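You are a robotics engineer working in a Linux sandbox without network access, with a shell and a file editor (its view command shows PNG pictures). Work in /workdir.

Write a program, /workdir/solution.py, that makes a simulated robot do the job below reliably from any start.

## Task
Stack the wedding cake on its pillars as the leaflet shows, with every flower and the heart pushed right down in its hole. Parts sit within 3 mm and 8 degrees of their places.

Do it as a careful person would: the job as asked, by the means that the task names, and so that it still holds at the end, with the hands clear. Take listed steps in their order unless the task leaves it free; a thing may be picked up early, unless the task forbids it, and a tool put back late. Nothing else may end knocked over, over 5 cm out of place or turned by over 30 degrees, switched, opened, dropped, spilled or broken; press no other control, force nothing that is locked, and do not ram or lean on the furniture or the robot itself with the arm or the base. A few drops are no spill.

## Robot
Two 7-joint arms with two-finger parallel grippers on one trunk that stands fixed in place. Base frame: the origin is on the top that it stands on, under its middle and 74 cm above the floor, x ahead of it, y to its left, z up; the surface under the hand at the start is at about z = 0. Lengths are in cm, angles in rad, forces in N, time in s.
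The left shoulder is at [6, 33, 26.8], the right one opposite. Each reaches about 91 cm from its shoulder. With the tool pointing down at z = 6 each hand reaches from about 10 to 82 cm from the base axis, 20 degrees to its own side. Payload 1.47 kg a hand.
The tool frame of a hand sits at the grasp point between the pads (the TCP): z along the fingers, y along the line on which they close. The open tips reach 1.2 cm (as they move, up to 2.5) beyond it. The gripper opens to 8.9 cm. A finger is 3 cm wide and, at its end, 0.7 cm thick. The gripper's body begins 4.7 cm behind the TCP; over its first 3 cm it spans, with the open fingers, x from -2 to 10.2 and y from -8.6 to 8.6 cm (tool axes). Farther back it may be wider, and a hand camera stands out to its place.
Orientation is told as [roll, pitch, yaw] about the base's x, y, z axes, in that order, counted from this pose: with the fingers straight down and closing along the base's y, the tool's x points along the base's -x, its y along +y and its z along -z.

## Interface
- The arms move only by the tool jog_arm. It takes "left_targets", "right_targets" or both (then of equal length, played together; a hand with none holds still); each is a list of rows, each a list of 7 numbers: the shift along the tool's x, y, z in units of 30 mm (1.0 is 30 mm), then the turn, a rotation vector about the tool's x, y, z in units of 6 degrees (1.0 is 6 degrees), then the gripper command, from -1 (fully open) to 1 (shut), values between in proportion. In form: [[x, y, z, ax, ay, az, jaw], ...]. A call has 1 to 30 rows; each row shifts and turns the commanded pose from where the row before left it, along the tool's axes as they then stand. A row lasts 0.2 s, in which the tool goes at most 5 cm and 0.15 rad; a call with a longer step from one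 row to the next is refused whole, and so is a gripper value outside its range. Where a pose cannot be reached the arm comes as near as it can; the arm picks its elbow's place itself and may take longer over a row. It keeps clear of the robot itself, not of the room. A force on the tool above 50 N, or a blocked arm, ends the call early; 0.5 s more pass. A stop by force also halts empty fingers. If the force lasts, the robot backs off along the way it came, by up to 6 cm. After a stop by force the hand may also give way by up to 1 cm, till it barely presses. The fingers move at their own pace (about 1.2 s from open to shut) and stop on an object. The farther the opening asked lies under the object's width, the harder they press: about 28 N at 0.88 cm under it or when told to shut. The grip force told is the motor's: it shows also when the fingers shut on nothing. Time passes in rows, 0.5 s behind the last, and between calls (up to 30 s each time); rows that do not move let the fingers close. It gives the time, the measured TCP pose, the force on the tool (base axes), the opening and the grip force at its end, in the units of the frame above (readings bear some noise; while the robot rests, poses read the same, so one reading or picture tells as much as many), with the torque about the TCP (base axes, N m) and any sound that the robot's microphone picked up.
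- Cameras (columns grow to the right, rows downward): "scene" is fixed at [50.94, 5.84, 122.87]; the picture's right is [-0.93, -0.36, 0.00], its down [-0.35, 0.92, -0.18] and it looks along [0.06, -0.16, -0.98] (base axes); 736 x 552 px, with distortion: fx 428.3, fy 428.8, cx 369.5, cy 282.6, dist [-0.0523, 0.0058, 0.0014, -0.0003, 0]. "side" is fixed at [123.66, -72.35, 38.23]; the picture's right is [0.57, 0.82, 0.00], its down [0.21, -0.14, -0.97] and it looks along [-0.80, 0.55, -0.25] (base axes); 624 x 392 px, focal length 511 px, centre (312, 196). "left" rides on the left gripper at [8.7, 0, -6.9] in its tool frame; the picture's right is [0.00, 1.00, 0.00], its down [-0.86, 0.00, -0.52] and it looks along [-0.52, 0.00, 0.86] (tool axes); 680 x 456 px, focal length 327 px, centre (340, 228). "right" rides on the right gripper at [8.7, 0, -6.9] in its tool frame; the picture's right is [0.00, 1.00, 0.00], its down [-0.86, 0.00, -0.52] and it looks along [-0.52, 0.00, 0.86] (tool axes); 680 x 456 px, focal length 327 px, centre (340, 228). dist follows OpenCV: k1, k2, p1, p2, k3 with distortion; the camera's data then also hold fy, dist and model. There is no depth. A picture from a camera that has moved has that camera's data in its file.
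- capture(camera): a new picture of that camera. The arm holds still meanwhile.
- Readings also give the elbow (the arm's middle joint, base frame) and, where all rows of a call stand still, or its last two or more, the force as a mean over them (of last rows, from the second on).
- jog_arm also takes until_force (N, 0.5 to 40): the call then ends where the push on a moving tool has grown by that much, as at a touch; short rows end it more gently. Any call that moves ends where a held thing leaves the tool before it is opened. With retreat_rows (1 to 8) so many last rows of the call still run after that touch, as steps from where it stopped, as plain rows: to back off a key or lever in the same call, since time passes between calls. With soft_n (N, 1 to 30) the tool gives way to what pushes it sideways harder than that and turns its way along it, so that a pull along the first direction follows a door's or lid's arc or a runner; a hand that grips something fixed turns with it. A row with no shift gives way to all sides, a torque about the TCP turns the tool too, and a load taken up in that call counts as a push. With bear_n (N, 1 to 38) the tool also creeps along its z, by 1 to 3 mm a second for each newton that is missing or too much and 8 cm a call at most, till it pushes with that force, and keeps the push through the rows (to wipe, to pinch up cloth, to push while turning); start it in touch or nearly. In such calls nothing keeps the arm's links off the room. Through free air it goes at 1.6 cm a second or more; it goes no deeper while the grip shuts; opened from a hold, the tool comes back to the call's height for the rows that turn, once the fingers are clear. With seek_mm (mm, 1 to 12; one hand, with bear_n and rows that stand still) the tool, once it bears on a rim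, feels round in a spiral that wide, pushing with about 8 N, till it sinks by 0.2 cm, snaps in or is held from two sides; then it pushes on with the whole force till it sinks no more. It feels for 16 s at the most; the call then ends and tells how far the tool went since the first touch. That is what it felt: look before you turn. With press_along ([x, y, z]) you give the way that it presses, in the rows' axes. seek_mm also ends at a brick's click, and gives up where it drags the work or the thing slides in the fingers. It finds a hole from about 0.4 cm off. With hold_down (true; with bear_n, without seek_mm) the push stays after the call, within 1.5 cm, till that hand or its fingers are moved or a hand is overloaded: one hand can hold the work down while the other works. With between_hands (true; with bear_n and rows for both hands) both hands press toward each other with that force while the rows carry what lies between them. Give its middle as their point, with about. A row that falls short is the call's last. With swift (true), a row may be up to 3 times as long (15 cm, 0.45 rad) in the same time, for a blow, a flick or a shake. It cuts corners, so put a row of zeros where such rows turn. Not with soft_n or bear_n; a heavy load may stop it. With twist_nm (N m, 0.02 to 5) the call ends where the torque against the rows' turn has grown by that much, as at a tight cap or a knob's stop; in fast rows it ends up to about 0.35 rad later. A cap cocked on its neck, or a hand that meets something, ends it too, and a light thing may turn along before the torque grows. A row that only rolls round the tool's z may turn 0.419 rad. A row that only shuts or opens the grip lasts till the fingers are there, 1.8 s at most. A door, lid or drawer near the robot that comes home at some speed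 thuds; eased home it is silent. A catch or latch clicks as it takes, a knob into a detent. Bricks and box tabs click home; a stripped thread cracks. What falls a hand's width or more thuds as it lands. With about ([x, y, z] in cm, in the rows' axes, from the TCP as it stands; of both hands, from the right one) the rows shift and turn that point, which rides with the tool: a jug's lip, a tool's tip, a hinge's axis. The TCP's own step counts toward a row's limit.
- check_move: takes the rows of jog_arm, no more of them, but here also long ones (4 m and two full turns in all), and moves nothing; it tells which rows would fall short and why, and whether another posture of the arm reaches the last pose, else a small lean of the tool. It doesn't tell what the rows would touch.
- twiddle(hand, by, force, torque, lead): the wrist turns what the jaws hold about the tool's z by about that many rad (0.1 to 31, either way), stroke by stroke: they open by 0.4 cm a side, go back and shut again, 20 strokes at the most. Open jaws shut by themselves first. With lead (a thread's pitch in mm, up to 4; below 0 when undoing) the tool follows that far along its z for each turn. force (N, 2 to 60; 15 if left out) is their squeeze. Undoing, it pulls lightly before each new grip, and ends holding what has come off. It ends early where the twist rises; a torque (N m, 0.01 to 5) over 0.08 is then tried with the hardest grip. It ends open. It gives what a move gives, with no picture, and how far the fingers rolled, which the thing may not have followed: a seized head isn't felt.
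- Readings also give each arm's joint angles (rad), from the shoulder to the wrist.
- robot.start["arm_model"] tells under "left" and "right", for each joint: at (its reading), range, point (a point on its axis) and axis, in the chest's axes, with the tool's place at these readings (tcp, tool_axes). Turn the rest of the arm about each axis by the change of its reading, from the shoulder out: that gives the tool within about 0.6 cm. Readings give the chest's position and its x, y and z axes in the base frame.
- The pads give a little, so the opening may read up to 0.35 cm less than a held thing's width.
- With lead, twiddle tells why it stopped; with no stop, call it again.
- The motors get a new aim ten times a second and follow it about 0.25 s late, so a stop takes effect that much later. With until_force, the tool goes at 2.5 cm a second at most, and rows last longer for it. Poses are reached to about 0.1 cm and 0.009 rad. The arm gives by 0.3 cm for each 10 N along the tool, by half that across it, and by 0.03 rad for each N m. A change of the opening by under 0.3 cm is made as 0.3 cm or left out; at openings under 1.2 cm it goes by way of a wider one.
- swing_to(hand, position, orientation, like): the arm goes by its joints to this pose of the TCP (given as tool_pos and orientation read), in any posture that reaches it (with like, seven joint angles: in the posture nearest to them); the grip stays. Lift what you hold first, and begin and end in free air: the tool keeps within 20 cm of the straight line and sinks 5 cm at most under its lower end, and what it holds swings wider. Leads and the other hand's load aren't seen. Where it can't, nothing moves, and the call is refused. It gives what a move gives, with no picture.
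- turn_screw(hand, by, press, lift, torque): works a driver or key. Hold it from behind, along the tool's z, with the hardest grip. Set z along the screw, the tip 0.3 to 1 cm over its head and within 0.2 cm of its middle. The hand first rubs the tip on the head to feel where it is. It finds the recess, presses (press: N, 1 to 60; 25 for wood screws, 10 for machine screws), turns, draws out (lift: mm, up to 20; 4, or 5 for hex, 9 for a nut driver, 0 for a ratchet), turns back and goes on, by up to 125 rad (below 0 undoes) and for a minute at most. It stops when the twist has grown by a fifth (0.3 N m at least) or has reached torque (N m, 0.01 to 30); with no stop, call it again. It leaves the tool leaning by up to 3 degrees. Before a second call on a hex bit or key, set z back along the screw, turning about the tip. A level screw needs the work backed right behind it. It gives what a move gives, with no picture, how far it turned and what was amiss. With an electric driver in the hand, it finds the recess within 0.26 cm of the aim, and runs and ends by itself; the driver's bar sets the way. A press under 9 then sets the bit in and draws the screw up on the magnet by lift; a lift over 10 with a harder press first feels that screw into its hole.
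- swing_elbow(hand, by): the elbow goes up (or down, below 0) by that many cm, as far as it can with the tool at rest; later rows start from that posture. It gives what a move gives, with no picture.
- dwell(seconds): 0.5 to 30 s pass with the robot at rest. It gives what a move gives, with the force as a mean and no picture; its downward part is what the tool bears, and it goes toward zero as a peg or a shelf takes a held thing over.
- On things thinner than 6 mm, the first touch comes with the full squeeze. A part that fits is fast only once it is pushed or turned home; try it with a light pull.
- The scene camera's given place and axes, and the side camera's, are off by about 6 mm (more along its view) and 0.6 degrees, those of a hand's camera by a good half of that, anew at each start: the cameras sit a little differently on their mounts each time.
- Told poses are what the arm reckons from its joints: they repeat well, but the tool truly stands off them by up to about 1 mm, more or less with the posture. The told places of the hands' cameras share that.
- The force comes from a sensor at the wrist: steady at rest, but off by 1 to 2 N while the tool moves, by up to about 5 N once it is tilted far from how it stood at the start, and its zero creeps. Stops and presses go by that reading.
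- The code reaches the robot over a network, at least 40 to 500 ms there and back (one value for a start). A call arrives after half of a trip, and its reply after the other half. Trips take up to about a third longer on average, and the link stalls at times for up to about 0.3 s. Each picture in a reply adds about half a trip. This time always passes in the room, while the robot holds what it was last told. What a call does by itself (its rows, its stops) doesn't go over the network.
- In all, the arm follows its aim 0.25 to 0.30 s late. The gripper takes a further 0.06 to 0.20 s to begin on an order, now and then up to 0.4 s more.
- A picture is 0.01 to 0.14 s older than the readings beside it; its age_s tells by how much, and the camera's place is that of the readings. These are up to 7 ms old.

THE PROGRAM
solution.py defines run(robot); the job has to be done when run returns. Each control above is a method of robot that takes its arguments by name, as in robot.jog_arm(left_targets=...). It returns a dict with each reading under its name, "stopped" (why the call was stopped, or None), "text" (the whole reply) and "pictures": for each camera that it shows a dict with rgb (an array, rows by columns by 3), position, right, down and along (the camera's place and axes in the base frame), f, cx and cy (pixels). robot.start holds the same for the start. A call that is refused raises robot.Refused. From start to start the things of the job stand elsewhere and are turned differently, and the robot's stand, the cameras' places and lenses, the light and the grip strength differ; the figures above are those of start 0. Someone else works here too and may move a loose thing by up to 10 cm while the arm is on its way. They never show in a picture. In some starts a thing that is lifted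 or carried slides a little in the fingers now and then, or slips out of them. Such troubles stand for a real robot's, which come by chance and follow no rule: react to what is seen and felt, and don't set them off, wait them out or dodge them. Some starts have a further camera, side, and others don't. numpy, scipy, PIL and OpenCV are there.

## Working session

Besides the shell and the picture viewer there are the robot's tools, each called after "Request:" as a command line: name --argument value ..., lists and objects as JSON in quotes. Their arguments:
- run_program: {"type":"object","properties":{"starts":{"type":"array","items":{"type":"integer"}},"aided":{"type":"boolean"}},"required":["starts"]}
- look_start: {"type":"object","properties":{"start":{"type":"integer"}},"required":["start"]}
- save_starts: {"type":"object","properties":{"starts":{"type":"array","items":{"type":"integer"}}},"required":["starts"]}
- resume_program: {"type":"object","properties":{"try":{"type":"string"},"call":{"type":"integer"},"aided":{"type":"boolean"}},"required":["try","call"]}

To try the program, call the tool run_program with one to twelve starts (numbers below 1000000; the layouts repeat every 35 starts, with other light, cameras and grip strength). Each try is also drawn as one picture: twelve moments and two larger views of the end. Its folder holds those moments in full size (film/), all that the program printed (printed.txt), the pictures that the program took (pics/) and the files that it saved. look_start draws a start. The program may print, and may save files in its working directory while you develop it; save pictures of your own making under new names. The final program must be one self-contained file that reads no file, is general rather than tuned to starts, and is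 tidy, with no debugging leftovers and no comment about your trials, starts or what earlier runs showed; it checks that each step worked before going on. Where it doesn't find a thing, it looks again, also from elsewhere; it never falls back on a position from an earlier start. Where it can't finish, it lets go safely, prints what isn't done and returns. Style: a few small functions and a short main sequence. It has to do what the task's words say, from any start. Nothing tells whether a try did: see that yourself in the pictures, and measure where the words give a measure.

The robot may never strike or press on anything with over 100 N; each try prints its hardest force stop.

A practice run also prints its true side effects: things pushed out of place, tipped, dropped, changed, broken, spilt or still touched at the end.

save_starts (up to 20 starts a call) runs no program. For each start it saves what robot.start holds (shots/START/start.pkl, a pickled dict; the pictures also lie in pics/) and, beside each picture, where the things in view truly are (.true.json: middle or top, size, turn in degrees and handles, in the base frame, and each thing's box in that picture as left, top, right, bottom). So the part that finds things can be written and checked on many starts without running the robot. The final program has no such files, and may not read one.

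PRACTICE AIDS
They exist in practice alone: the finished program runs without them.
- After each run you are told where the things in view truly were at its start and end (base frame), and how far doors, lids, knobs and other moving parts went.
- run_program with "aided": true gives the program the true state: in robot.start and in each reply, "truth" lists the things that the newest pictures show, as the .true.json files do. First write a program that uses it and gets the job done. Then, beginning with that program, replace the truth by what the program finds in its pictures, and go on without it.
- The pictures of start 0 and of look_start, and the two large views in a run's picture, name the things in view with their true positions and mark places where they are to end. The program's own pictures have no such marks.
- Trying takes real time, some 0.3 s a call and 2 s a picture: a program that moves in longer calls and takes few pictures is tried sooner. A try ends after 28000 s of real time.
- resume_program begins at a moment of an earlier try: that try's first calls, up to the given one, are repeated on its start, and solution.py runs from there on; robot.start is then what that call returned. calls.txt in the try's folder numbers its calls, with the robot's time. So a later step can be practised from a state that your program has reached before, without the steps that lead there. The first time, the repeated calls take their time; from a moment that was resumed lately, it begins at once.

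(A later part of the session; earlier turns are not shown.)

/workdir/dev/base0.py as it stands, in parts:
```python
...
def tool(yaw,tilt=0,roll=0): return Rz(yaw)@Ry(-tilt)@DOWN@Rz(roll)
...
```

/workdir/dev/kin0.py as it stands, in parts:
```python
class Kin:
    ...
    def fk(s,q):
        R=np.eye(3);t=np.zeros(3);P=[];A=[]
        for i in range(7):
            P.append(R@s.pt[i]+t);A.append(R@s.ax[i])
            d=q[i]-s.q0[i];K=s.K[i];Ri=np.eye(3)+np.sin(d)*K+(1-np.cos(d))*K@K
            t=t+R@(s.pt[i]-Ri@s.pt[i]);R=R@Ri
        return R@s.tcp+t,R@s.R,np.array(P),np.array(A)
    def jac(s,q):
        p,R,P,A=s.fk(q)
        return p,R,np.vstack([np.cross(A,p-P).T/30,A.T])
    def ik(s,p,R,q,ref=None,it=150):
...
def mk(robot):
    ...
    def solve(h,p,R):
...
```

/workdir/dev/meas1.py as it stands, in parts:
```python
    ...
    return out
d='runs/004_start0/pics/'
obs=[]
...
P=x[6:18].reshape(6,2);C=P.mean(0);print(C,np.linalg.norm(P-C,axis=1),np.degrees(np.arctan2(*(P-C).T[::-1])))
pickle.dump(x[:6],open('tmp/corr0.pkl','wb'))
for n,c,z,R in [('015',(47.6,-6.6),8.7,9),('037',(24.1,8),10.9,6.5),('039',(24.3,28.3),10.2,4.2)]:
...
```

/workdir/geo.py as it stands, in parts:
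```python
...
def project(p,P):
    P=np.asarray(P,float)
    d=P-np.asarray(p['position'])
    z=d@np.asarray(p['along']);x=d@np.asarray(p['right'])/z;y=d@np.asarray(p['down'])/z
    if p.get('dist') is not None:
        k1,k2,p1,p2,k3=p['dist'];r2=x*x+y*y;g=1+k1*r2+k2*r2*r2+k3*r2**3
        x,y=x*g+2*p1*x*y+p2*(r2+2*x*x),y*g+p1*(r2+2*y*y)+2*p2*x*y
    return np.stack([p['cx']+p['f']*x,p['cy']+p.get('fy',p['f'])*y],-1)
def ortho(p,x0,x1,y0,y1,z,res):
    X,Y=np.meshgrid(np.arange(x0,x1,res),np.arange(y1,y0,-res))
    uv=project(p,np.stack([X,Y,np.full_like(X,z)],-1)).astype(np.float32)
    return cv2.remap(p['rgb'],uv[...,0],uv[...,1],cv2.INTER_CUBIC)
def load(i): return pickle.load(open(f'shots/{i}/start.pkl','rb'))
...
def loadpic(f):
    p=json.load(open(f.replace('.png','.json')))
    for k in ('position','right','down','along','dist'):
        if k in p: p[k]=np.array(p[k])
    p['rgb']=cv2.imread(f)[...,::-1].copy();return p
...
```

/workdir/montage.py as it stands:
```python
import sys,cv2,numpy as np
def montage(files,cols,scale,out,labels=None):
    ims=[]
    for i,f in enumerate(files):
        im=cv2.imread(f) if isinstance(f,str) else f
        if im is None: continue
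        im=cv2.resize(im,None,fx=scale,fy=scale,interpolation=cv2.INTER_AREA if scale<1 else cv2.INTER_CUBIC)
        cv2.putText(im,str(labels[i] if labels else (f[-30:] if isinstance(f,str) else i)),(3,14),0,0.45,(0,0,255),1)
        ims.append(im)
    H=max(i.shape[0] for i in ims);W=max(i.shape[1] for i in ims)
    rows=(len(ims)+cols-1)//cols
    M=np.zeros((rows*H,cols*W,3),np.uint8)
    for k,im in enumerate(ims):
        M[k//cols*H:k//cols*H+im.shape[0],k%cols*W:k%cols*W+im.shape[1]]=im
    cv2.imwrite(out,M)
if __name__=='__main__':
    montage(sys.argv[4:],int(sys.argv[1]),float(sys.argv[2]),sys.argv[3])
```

View /workdir/tmp/m1.png

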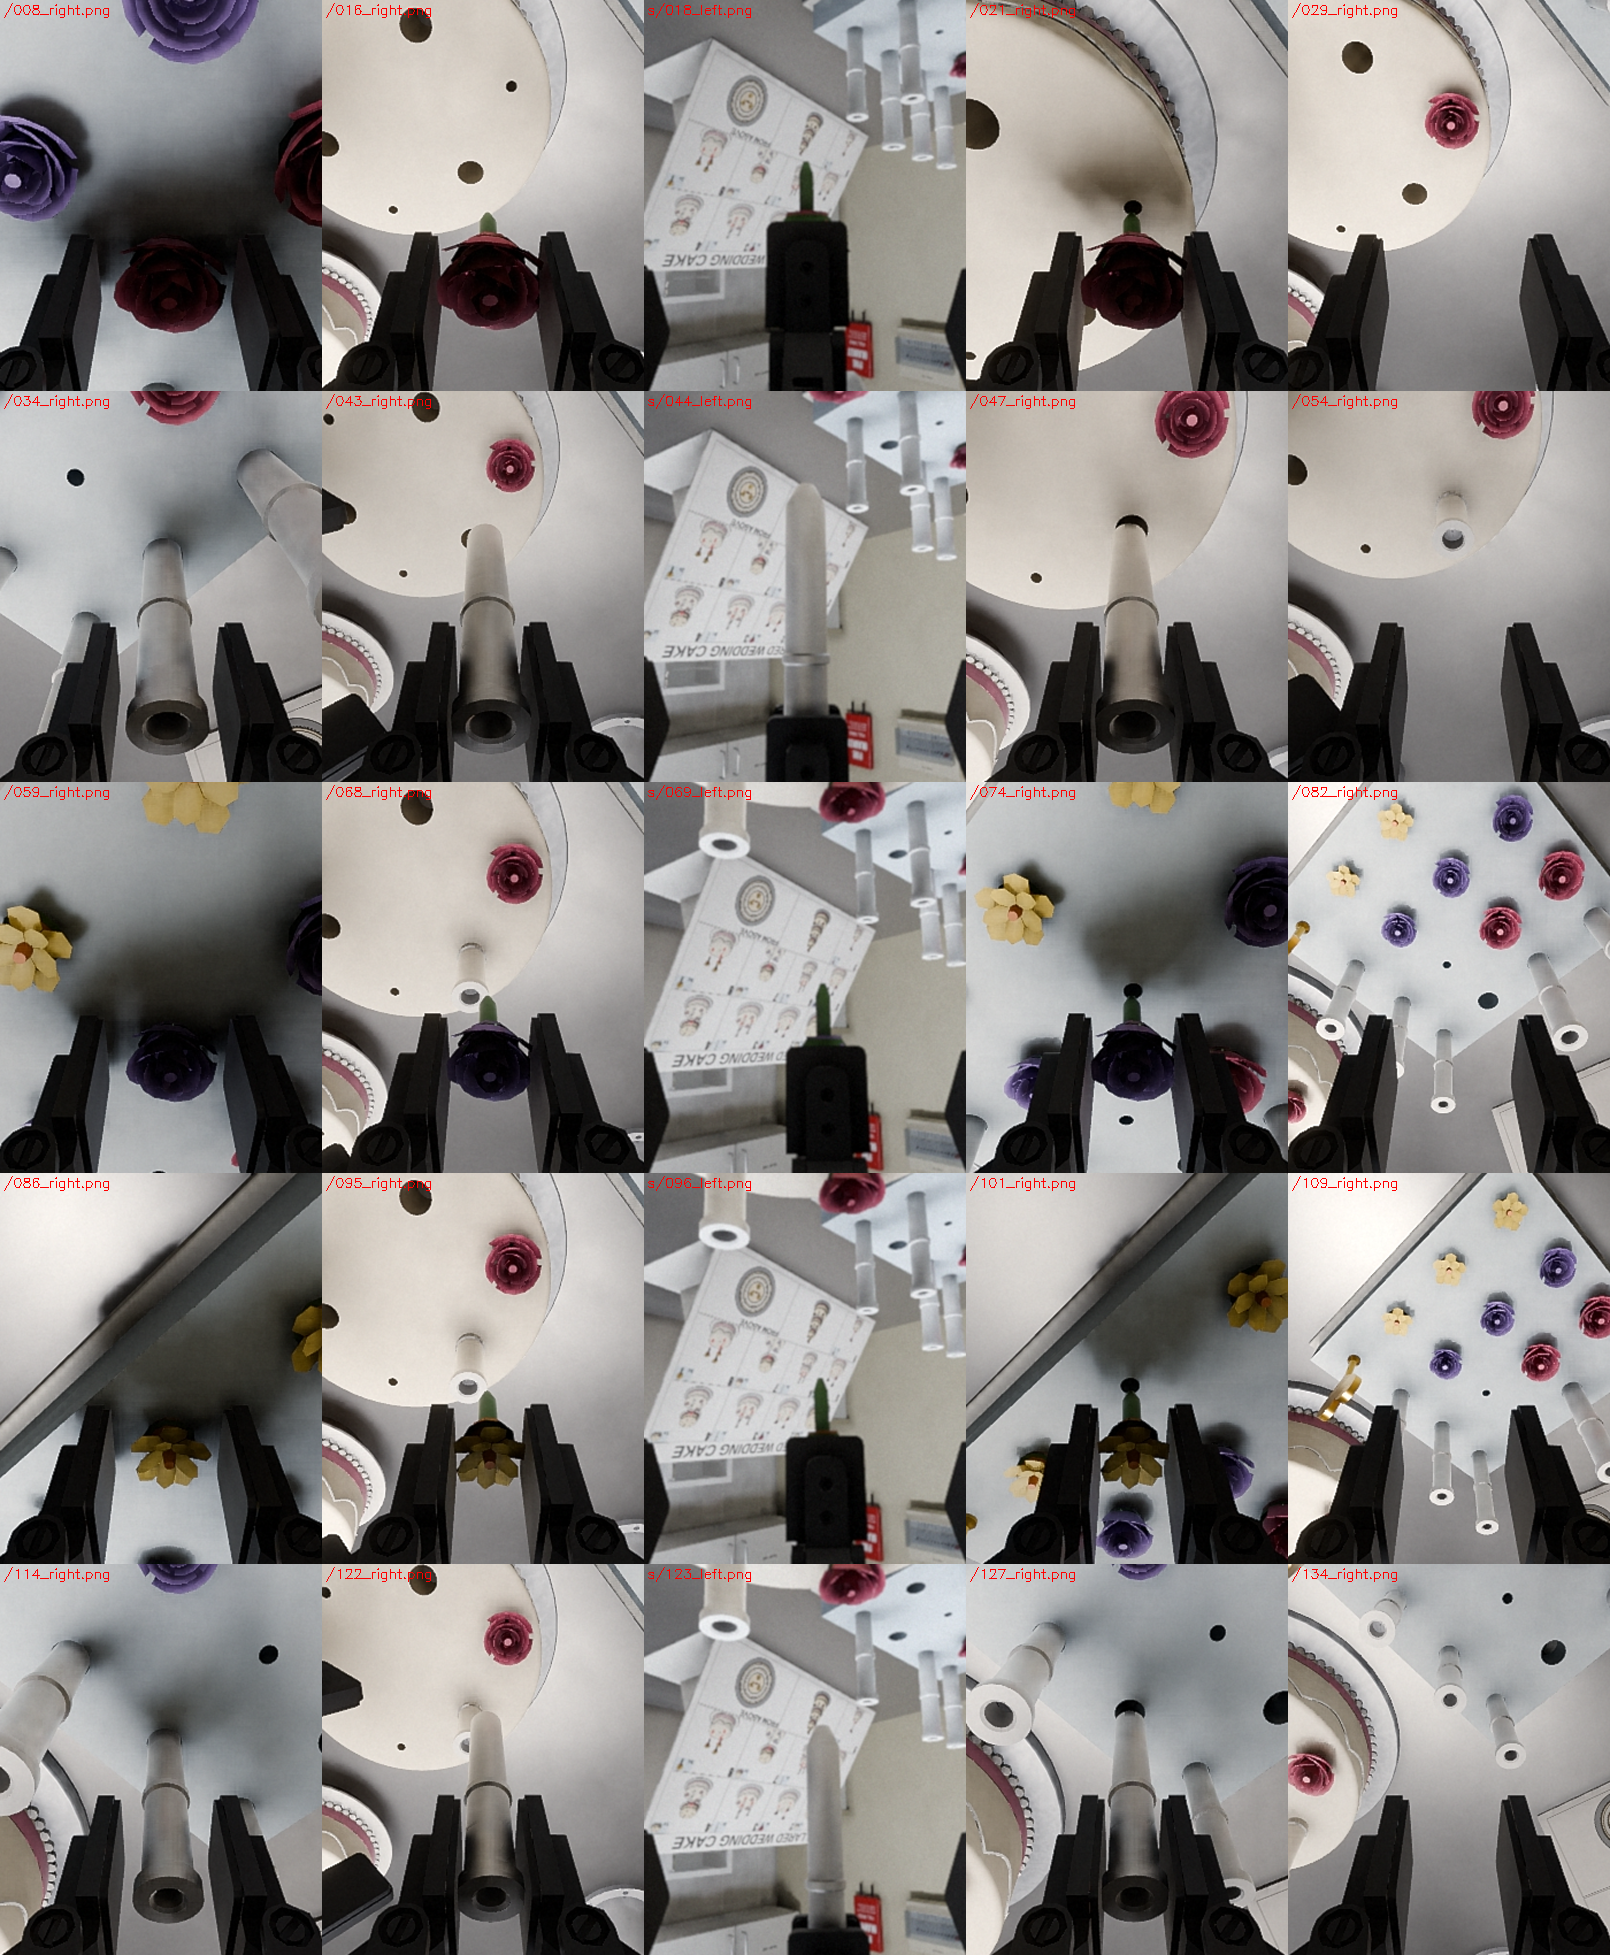

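```bash
cd /workdir; cat > dev/meas2.py <<'E'
import sys;sys.path.insert(0,'.')
from geo import *
from montage import montage
from scipy.spatial.transform import Rotation as Rot
x=pickle.load(open('tmp/corr0.pkl','rb'))
def corr(p,x):
    R=np.c_[p['right'],p['down'],p['along']];R2=R@Rot.from_rotvec(x[3:6]).as_matrix()
    return dict(p,position=p['position']+R@x[:3],right=R2[:,0],down=R2[:,1],along=R2[:,2])
d='runs/004_start0/pics/'
def unwrap(p,c,r,z0,z1):
    A,Z=np.meshgrid(np.radians(np.arange(-180,180,.25)),np.arange(z1,z0,-.04))
    uv=project(p,np.stack([c[0]+r*np.cos(A),c[1]+r*np.sin(A),Z],-1)).astype(np.float32)
    im=cv2.remap(p['rgb'],uv[...,0],uv[...,1],cv2.INTER_CUBIC)[...,::-1].copy()
    for a in range(0,360,10): cv2.line(im,(a*4,0),(a*4,25 if a%30==0 else 10),(0,0,255))
    return im
ims=[unwrap(corr(loadpic(d+'042_right.png'),x),(24.07,8.03),7.3,3,11.5),unwrap(corr(loadpic(d+'037_right.png'),x),(24.22,28.34),4.9,3,11.5),unwrap(corr(loadpic(d+'026_right.png'),x),(47.58,-6.53),9.9,0.5,9)]
# heart in its own plane, rack section
p=corr(loadpic(d+'028_right.png'),x)
s=loadpic('shots/8/pics/000_side.png')
def vplane(p,c,a,u0,u1,z0,z1,res):
    U,Z=np.meshgrid(np.arange(u0,u1,res),np.arange(z1,z0,-res));a=np.radians(a)
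    uv=project(p,np.stack([c[0]+U*np.cos(a),c[1]+U*np.sin(a),Z],-1)).astype(np.float32)
    im=cv2.remap(p['rgb'],uv[...,0],uv[...,1],cv2.INTER_CUBIC)[...,::-1].copy()
    for z in range(int(z0),int(z1)+1): cv2.line(im,(0,int((z1-z)/res)),(12,int((z1-z)/res)),(0,0,255));cv2.putText(im,str(z),(14,int((z1-z)/res)+4),0,.4,(0,0,255))
    for u in range(int(u0),int(u1)+1): cv2.line(im,(int((u-u0)/res),0),(int((u-u0)/res),12),(0,0,255))
    return im
montage(ims,1,1,'tmp/m1.png')
p26=corr(loadpic(d+'026_right.png'),x)
im=[vplane(p26,(64.7,-15.9),135,-5,5,2,14,.025),vplane(s,(64.7,-15.9),135,-5,5,2,14,.025)]
o=ortho(corr(loadpic(d+'028_right.png'),x),45,85,-48,-8,3.6,.05)[...,::-1].copy()
for k in range(0,40,5):
    cv2.line(o,(k*20,0),(k*20,800),(0,0,255));cv2.line(o,(0,k*20),(800,k*20),(0,0,255))
montage(im+[o],3,.8,'tmp/m2.png')
E
python3 dev/meas2.py; python3 montage.py 1 1 tmp/m3.png tmp/m1.png tmp/m2.png
```

```text
(no output)
```

View /workdir/tmp/m3.png

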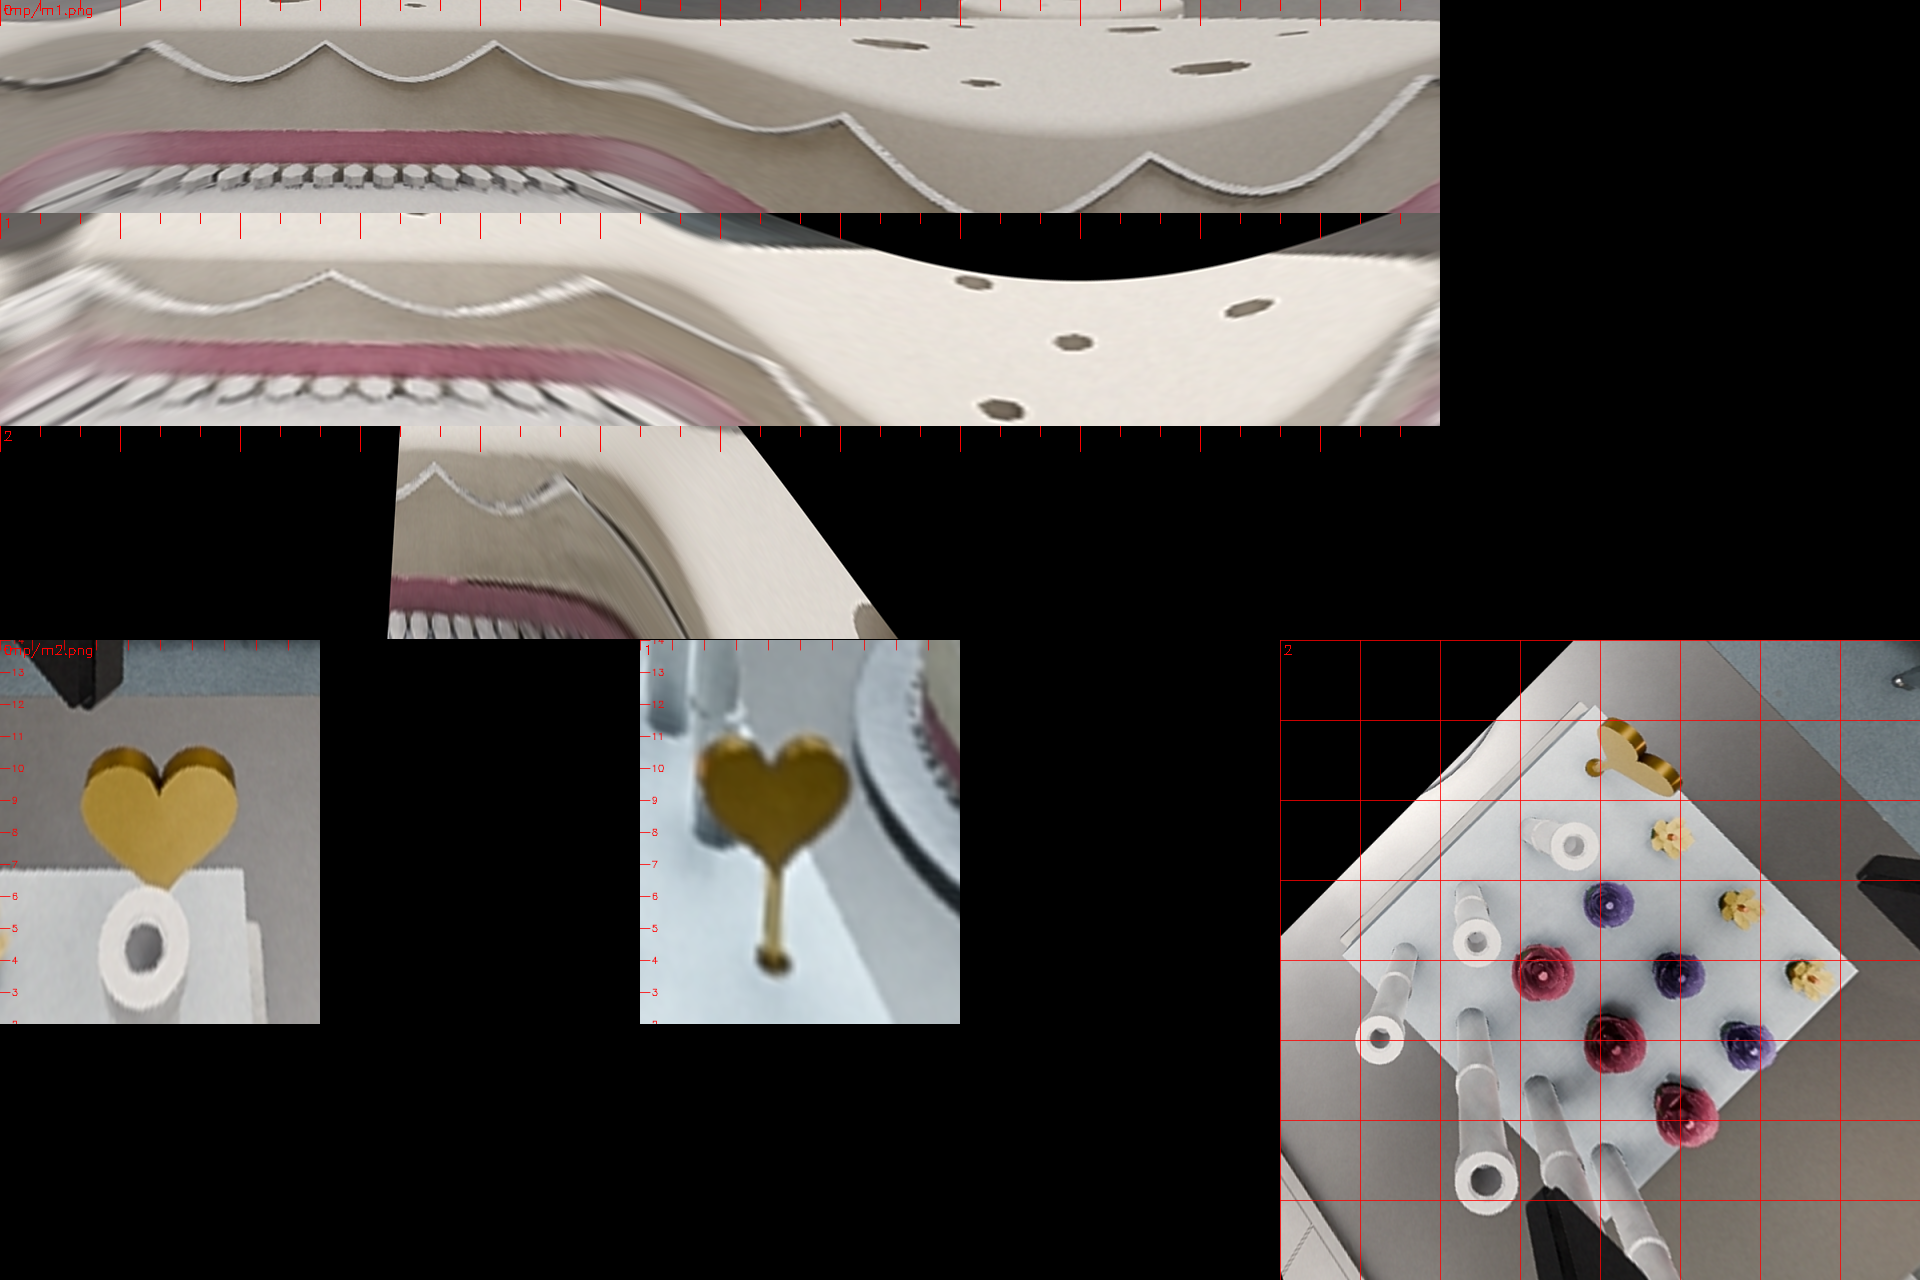

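```bash
cd /workdir; cat > dev/overlay.py <<'E'
import sys;sys.path.insert(0,'.')
exec(open('dev/base0.py').read());exec(open('dev/kin0.py').read())
from geo import *
from montage import montage
def caps(K,q,sg):
    p,R,P,A=K.fk(q)
    S=P[0];a2=A[1]*sg[1];a4=A[3]*sg[3];a6=A[5]*sg[5]
    up=A[2]*sg[2];f=A[4]*sg[4];W=P[4];E=P[3]
    return [(S*[1,1,0],S,4.8),(S,S+a2*7.5,5),(S+a2*7.5,S+up*13+a2*3,4.8),(S+up*13,P[2]-up*6,4.8),(P[2]-up*6,E,4.8),(E,E+a4*7,4.8),(E+a4*8,W-f*19+a4*3,4.2),(W-f*17,W-f*11,4.2),(W-f*11+a6*3,W-f*5+a6*3,4.),(W-a6*2.5,W+a6*3,4.),(W,P[6]-R[:,2]*9.7,4.),(P[6]-R[:,2]*9.7,P[6],4.2)]
def drawcap(im,p,a,b,r,col):
    for t in np.linspace(0,1,max(2,int(np.linalg.norm(b-a)/3))):
        c=a+(b-a)*t;z=(c-p['position'])@p['along'];u=project(p,c)*2
        cv2.circle(im,tuple(int(v) for v in u),int(2*r*p['f']/z),col,1,cv2.LINE_AA)
def line(im,p,a,b,col):
    P=project(p,np.linspace(a,b,30))*2;cv2.polylines(im,[P.astype(np.int32)],False,col,1,cv2.LINE_AA)
ims=[]
for i,c in [(9,'side'),(32,'side'),(0,'scene'),(4,'scene')]:
    s=load(i);p=s['pictures'][c];im=cv2.resize(p['rgb'][...,::-1],None,fx=2,fy=2)
    for h in('left','right'):
        K=Kin(s['arm_model'][h]);sg=[1]*7 if h=='right' else [-1,1,-1,1,-1,1,-1]
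        for a,b,r in caps(K,np.array(s[h+'_joint angles']),sg): drawcap(im,p,a,b,r,(0,0,255))
    for z in (0,30): line(im,p,[-50,0,z],[30,-80,z],(0,255,0))
    line(im,p,[25,45,0],[100,-30,0],(0,255,0))
    drawcap(im,p,np.array([0,0,0.]),np.array([0,0,8.]),5,(255,0,0))
    ims.append(im)
montage(ims,2,.66,'tmp/m1.png')
E
python3 dev/overlay.py
```

```text
(no output)
```

View /workdir/tmp/m1.png

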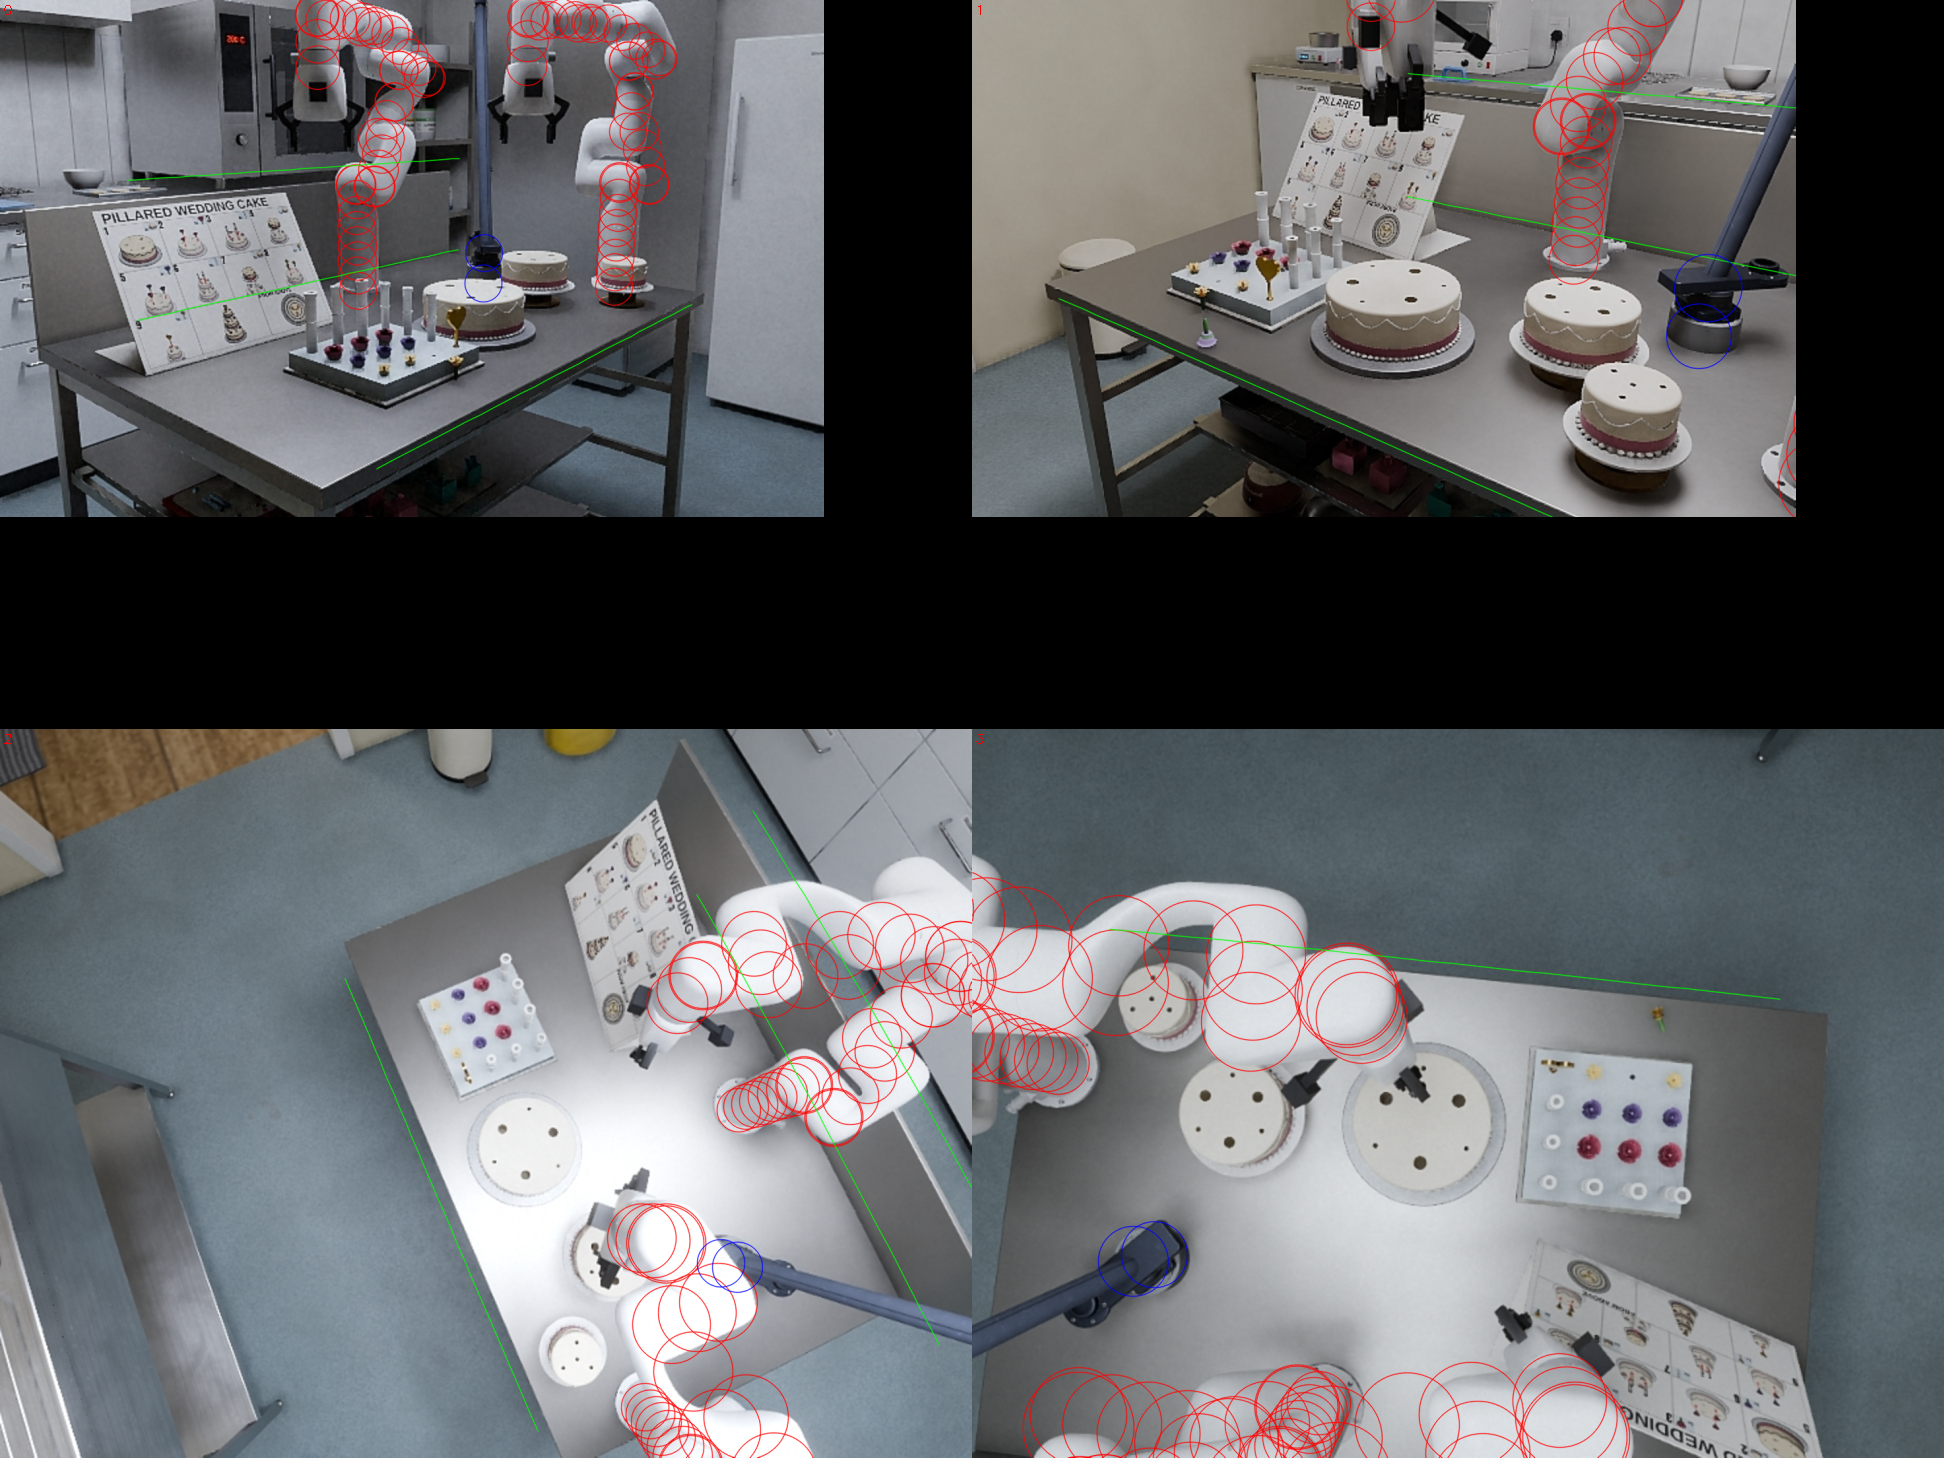

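```bash
cd /workdir; cat >> dev/kin0.py <<'E'
def ztip(g): return -3+5.5*np.sqrt(1-((g/2-.9)/5.5)**2)
def cradle(c,R,phi,g=6,t=38,e=1.4,out=0):
    u=np.array([np.cos(np.radians(phi)),np.sin(np.radians(phi)),0]);d=np.sqrt(R*R-g*g/4)+out
    Rr=tool(phi+180,-t);Rl=tool(phi+180,t);c=np.array(c,float)
    return {'right':(c-d*u-Rr@[1.55,0,ztip(g)-e],Rr),'left':(c+d*u-Rl@[-1.55,0,ztip(g)-e],Rl)}
E
cat > dev/feas.py <<'E'
import sys;sys.path.insert(0,'.')
exec(open('dev/base0.py').read());exec(open('dev/kin0.py').read())
from geo import *
class Fake: pass
f=Fake();f.start=load(0);b=mk(f)
np.set_printoptions(precision=2,suppress=True,linewidth=150)
for name,c,R,phis in [('mid',(24,8,4),9.3,(30,50)),('mid18',(19.2,2.6,4),9.3,(30,50)),('mid21',(16.6,6.9,4),9.3,(30,50)),('top',(25,27,4),6.8,(45,70,95)),('top21',(19.6,26.7,4),6.8,(45,70)),('d25',(51.4,-4.2,14.4),9.3,(0,20,45,90)),('d25t',(51.4,-4.2,26.5),6.8,(20,45,90,130))]:
    for phi in phis:
        s=f'{name} {phi}'
        for h,(p,Rm) in cradle(c,R,phi).items():
            q,e=b.solve(h,p,Rm);s+=f' | {h} {q} {e:.3f} W{b.K[h].fk(q)[2][4].round(0)}'
        print(s)
E
python3 dev/feas.py
```

```text
mid 30 | right [ 1.56  0.06 -0.07  2.71 -1.64  0.53  2.5 ] 0.000 W[ 8. -6. 27.] | left [ 0.35  0.27 -0.01  2.37  0.58  1.05  0.43] 0.000 W[40. 21. 27.]
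mid 50 | right [ 1.6   0.29  0.07  2.99  0.7  -0.78  0.12] 0.000 W[  4. -17.  18.] | left [0.23 0.11 0.02 2.62 0.77 0.91 0.48] 0.000 W[34. 26. 27.]
mid18 30 | right [ 1.76 -0.09 -0.07  2.88 -1.5   0.61  2.55] 0.000 W[  3. -11.  27.] | left [0.53 0.22 0.   2.46 0.71 0.97 0.49] 0.000 W[35. 16. 27.]
mid18 50 | right [ 1.52 -0.22 -0.12  3.01 -2.17  0.42  2.63] 0.000 W[  9. -15.  27.] | left [0.44 0.04 0.04 2.72 0.96 0.82 0.53] 0.000 W[29. 21. 27.]
mid21 30 | right [ 1.83  0.04 -0.06  2.73 -1.39  0.63  2.52] 0.000 W[ 1. -7. 27.] | left [0.45 0.11 0.01 2.61 0.68 0.95 0.43] 0.000 W[32. 20. 27.]
mid21 50 | right [ 1.65 -0.09 -0.1   2.88 -2.    0.45  2.6 ] 0.000 W[  6. -11.  27.] | left [ 0.35 -0.07  0.03  2.85  0.9   0.84  0.47] 0.000 W[27. 25. 27.]
top 45 | right [ 1.38  0.47 -0.04  2.12 -1.66  0.32  2.13] 0.000 W[16.  8. 26.] | left [-0.24  0.13 -0.    2.57  0.37  1.06  0.25] 0.000 W[36. 40. 28.]
top 70 | right [ 1.32  0.5  -0.01  2.41  0.12 -0.43 -0.04] 0.000 W[15. -0. 18.] | left [-0.47 -0.01  0.02  2.76  0.54  0.98  0.33] 0.000 W[29. 44. 27.]
top 95 | right [ 0.92  0.62 -0.02  2.11 -1.36 -0.46  0.71] 0.000 W[32.  0. 19.] | left [-0.64 -0.22 -0.01  2.99  0.72  0.9   0.4 ] 0.000 W[21. 44. 27.]
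top21 45 | right [ 1.51  0.44 -0.04  2.16 -1.57  0.39  2.16] 0.000 W[10.  8. 26.] | left [-0.29 -0.01  0.01  2.75  0.36  1.03  0.22] 0.000 W[31. 40. 28.]
top21 70 | right [ 1.51  0.48 -0.03  2.45  0.34 -0.46 -0.09] 0.000 W[ 9. -0. 18.] | left [-0.53 -0.15 -0.01  2.92  0.48  0.98  0.28] 0.000 W[23. 44. 28.]
d25 0 | right [ 0.82 -0.09 -0.04  2.54 -1.22  0.49  1.85] 0.000 W[ 27. -12.  35.] | left [0.44 1.38 0.32 0.16 0.02 2.12 0.63] 0.290 W[63.  5. 36.]
d25 20 | right [ 0.91 -0.    0.08  2.59  1.56 -0.38 -1.02] 0.000 W[22. -8. 31.] | left [0.34 1.4  0.41 0.14 0.08 2.04 0.9 ] 0.122 W[66. 11. 36.]
d25 45 | right [ 0.21  0.   -0.08  2.59 -1.56 -0.38  1.02] 0.000 W[ 36. -29.  31.] | left [0.27 0.81 0.05 1.19 0.55 1.5  0.95] 0.000 W[63. 16. 36.]
d25 90 | right [ 0.14  0.16  0.01  2.22  0.9   0.88 -2.05] 0.000 W[ 45. -27.  36.] | left [0.33 0.21 0.01 2.16 0.96 0.78 1.2 ] 0.000 W[44. 19. 35.]
d25t 20 | right [ 0.61 -0.39  0.    2.6  -0.51  0.33  0.69] 0.000 W[ 27. -18.  42.] | left [0.35 1.24 0.58 0.13 0.   2.18 1.04] 0.140 W[63. 11. 46.]
d25t 45 | right [ 0.52 -0.39 -0.    2.59  0.51  0.34 -0.7 ] 0.000 W[ 28. -20.  42.] | left [0.3  0.69 0.04 1.06 0.57 1.7  1.1 ] 0.000 W[61. 15. 48.]
d25t 90 | right [ 0.17 -0.01  0.01  2.09  0.76  1.07 -1.77] 0.000 W[ 44. -26.  46.] | left [0.36 0.06 0.01 2.02 0.78 0.95 1.51] 0.000 W[44. 18. 46.]
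d25t 130 | right [ 0.16  0.51  0.03  1.33  0.56  1.65 -2.14] 0.000 W[ 59. -23.  48.] | left [ 0.65 -0.22  0.01  2.45  0.47  0.29  2.52] 0.000 W[30. 14. 42.]
```

```bash
cd /workdir; cat >> dev/kin0.py <<'E'
def cradle2(c,R,phi,g=6,tr=30,tl=36,e=1.4,out=0):
    return {'right':cradle(c,R,phi,g,tr,e,out)['right'],'left':cradle(c,R,phi,g,tl,e,out)['left']}
def follow(K,q,poses):
    Q=[]
    for p,R in poses:
        for k in range(4):
            p1,R1,Jm=K.jac(q);e=np.r_[(p-p1)/30,Rot.from_matrix(R@R1.T).as_rotvec()]
            q=q+Jm.T@np.linalg.solve(Jm@Jm.T+1e-4*np.eye(6),e)
        Q.append(q)
    return np.array(Q)
def carrypath(c0,phi0,c1,phi1,zc,n=20):
    c0=np.array(c0,float);c1=np.array(c1,float)
    W=[(c0,phi0),(np.r_[c0[:2],zc],phi0),(np.r_[c1[:2],zc],phi1),(c1,phi1)]
    return [(a+(b-a)*t,pa+(pb-pa)*t) for (a,pa),(b,pb) in zip(W,W[1:]) for t in np.linspace(0,1,n)]
E
cat > dev/feas.py <<'E'
import sys;sys.path.insert(0,'.')
exec(open('dev/base0.py').read());exec(open('dev/kin0.py').read())
from geo import *
class Fake: pass
f=Fake();f.start=load(0);b=mk(f)
np.set_printoptions(precision=2,suppress=True,linewidth=170)
rng=np.random.default_rng(0)
for name,c0,R,phi0,c1,phi1,zc in [('mid0',(24,8,4),9.3,45,(47.6,-6.6,14.4),41,17),('mid18',(19.2,2.6,4),9.3,45,(43.6,-10.9,14.4),44,17),('mid21',(16.6,6.9,4),9.3,45,(35.4,-9.8,14.4),45,17),('mid23',(21.7,8.1,4),9.3,45,(46.6,-5.2,14.4),79,17),('top0',(24.3,28.3,4),6.8,65,(47.6,-6.6,26.5),61,29),('top21',(19.6,26.7,4),6.8,60,(35.4,-9.8,26.5),62,29)]:
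  for tr in (20,30,40):
    K=b.K['right'];P=[cradle2(c,R,ph,tr=tr)['right'] for c,ph in carrypath(c0,phi0,c1,phi1,zc)]
    out=[]
    for k in range(25):
        q0=[rng.uniform(-.5,1.6),rng.uniform(0,1),rng.uniform(-.5,1.5),2.3,rng.uniform(-2,2),rng.uniform(-1,1.2),rng.uniform(-2,2)]
        q=follow(K,np.array(q0),[P[0]]*1)[0] if 0 else K.ik(*P[0],q0,it=40)[0]
        Q=follow(K,q,P)
        sv=min(np.linalg.svd(K.jac(q)[2],compute_uv=False)[-1] for q in Q[::3])
        m=min((Q-K.lim[:,0]).min(),(K.lim[:,1]-Q).min());
        if m>.2 and Q[:,0].max()<1.6: out.append((sv,m,Q[0],Q[-1]))
    out.sort(key=lambda o:-o[0])
    print(name,tr,len(out),*(('%.2f %.2f'%out[0][:2],out[0][2],out[0][3]) if out else ()))
E
time python3 dev/feas.py
```

```text
mid0 20 16 0.27 0.32 [ 0.3   0.76  1.39  2.62  1.53 -0.97 -0.98] [-0.72  1.2   1.85  2.39  1.72 -1.29 -2.09]
mid0 30 4 0.26 0.27 [-0.42  0.66  1.61  2.82 -1.91  0.82  1.99] [-1.43  1.34  1.81  2.76 -1.61  1.03  0.74]
mid0 40 11 0.23 0.26 [ 0.59  0.89  1.1   2.82  0.99 -1.4  -0.42] [-0.94  1.28  1.88  2.77  1.27 -1.17 -1.81]
mid18 20 1 0.15 0.31 [-0.13 -0.64  1.37  2.81 -1.82 -0.48  2.44] [-0.51 -0.17  0.7   2.44 -2.61 -0.6   2.16]
mid18 30 1 0.08 0.27 [ 0.28 -0.54  1.86  2.88  2.01 -0.   -0.59] [ 1.46 -0.5  -0.86  2.62  2.42 -0.42 -2.74]
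mid18 40 0
mid21 20 4 0.25 0.28 [-0.21 -1.07  1.51  2.65 -1.66 -0.86  2.57] [-0.48 -0.54  0.66  2.72 -2.31 -0.74  1.91]
mid21 30 8 0.15 0.30 [ 1.47  0.26  0.59  2.78  1.51 -0.64 -0.3 ] [ 1.35 -0.68 -0.44  2.86  2.36 -0.5  -2.38]
mid21 40 0
mid23 20 12 0.27 0.36 [-0.38  0.68  1.62  2.77 -1.6   0.79  1.78] [-1.23  1.52  1.81  2.4  -1.3   1.35 -0.2 ]
mid23 30 1 0.24 0.23 [-0.35  0.63  1.63  2.82 -1.86  0.83  2.06] [-1.36  1.59  1.73  2.47 -1.32  1.18 -0.28]
mid23 40 0
top0 20 14 0.34 0.76 [ 0.25  0.91  1.14  2.06 -1.46  0.76  1.12] [-1.18  1.3   2.09  2.3  -1.08  1.41  0.18]
top0 30 5 0.40 0.47 [ 0.1   1.16  1.3   2.16 -1.91  0.92  1.32] [-1.19  1.59  2.11  2.42 -1.28  1.42  0.22]
top0 40 6 0.30 0.28 [ 0.5   1.2   1.24  2.12  0.95 -1.11 -1.38] [-0.82  1.47  2.19  2.26  1.74 -1.34 -2.67]
top21 20 23 0.38 0.34 [ 0.24  1.02  1.29  2.13 -1.6   0.96  1.36] [-1.16  1.72  2.38  2.6  -1.06  1.77  0.42]
top21 30 10 0.38 0.21 [ 0.24  0.95  1.23  2.22 -1.85  0.87  1.6 ] [-1.33  1.85  2.35  2.73 -1.12  1.62  0.34]
top21 40 6 0.23 0.28 [ 0.82  0.9   0.97  2.2   1.05 -1.   -0.96] [-1.01  1.5   2.45  2.65  1.95 -1.34 -2.43]
real	0m29.787s
user	0m28.921s
sys	0m0.103s
```

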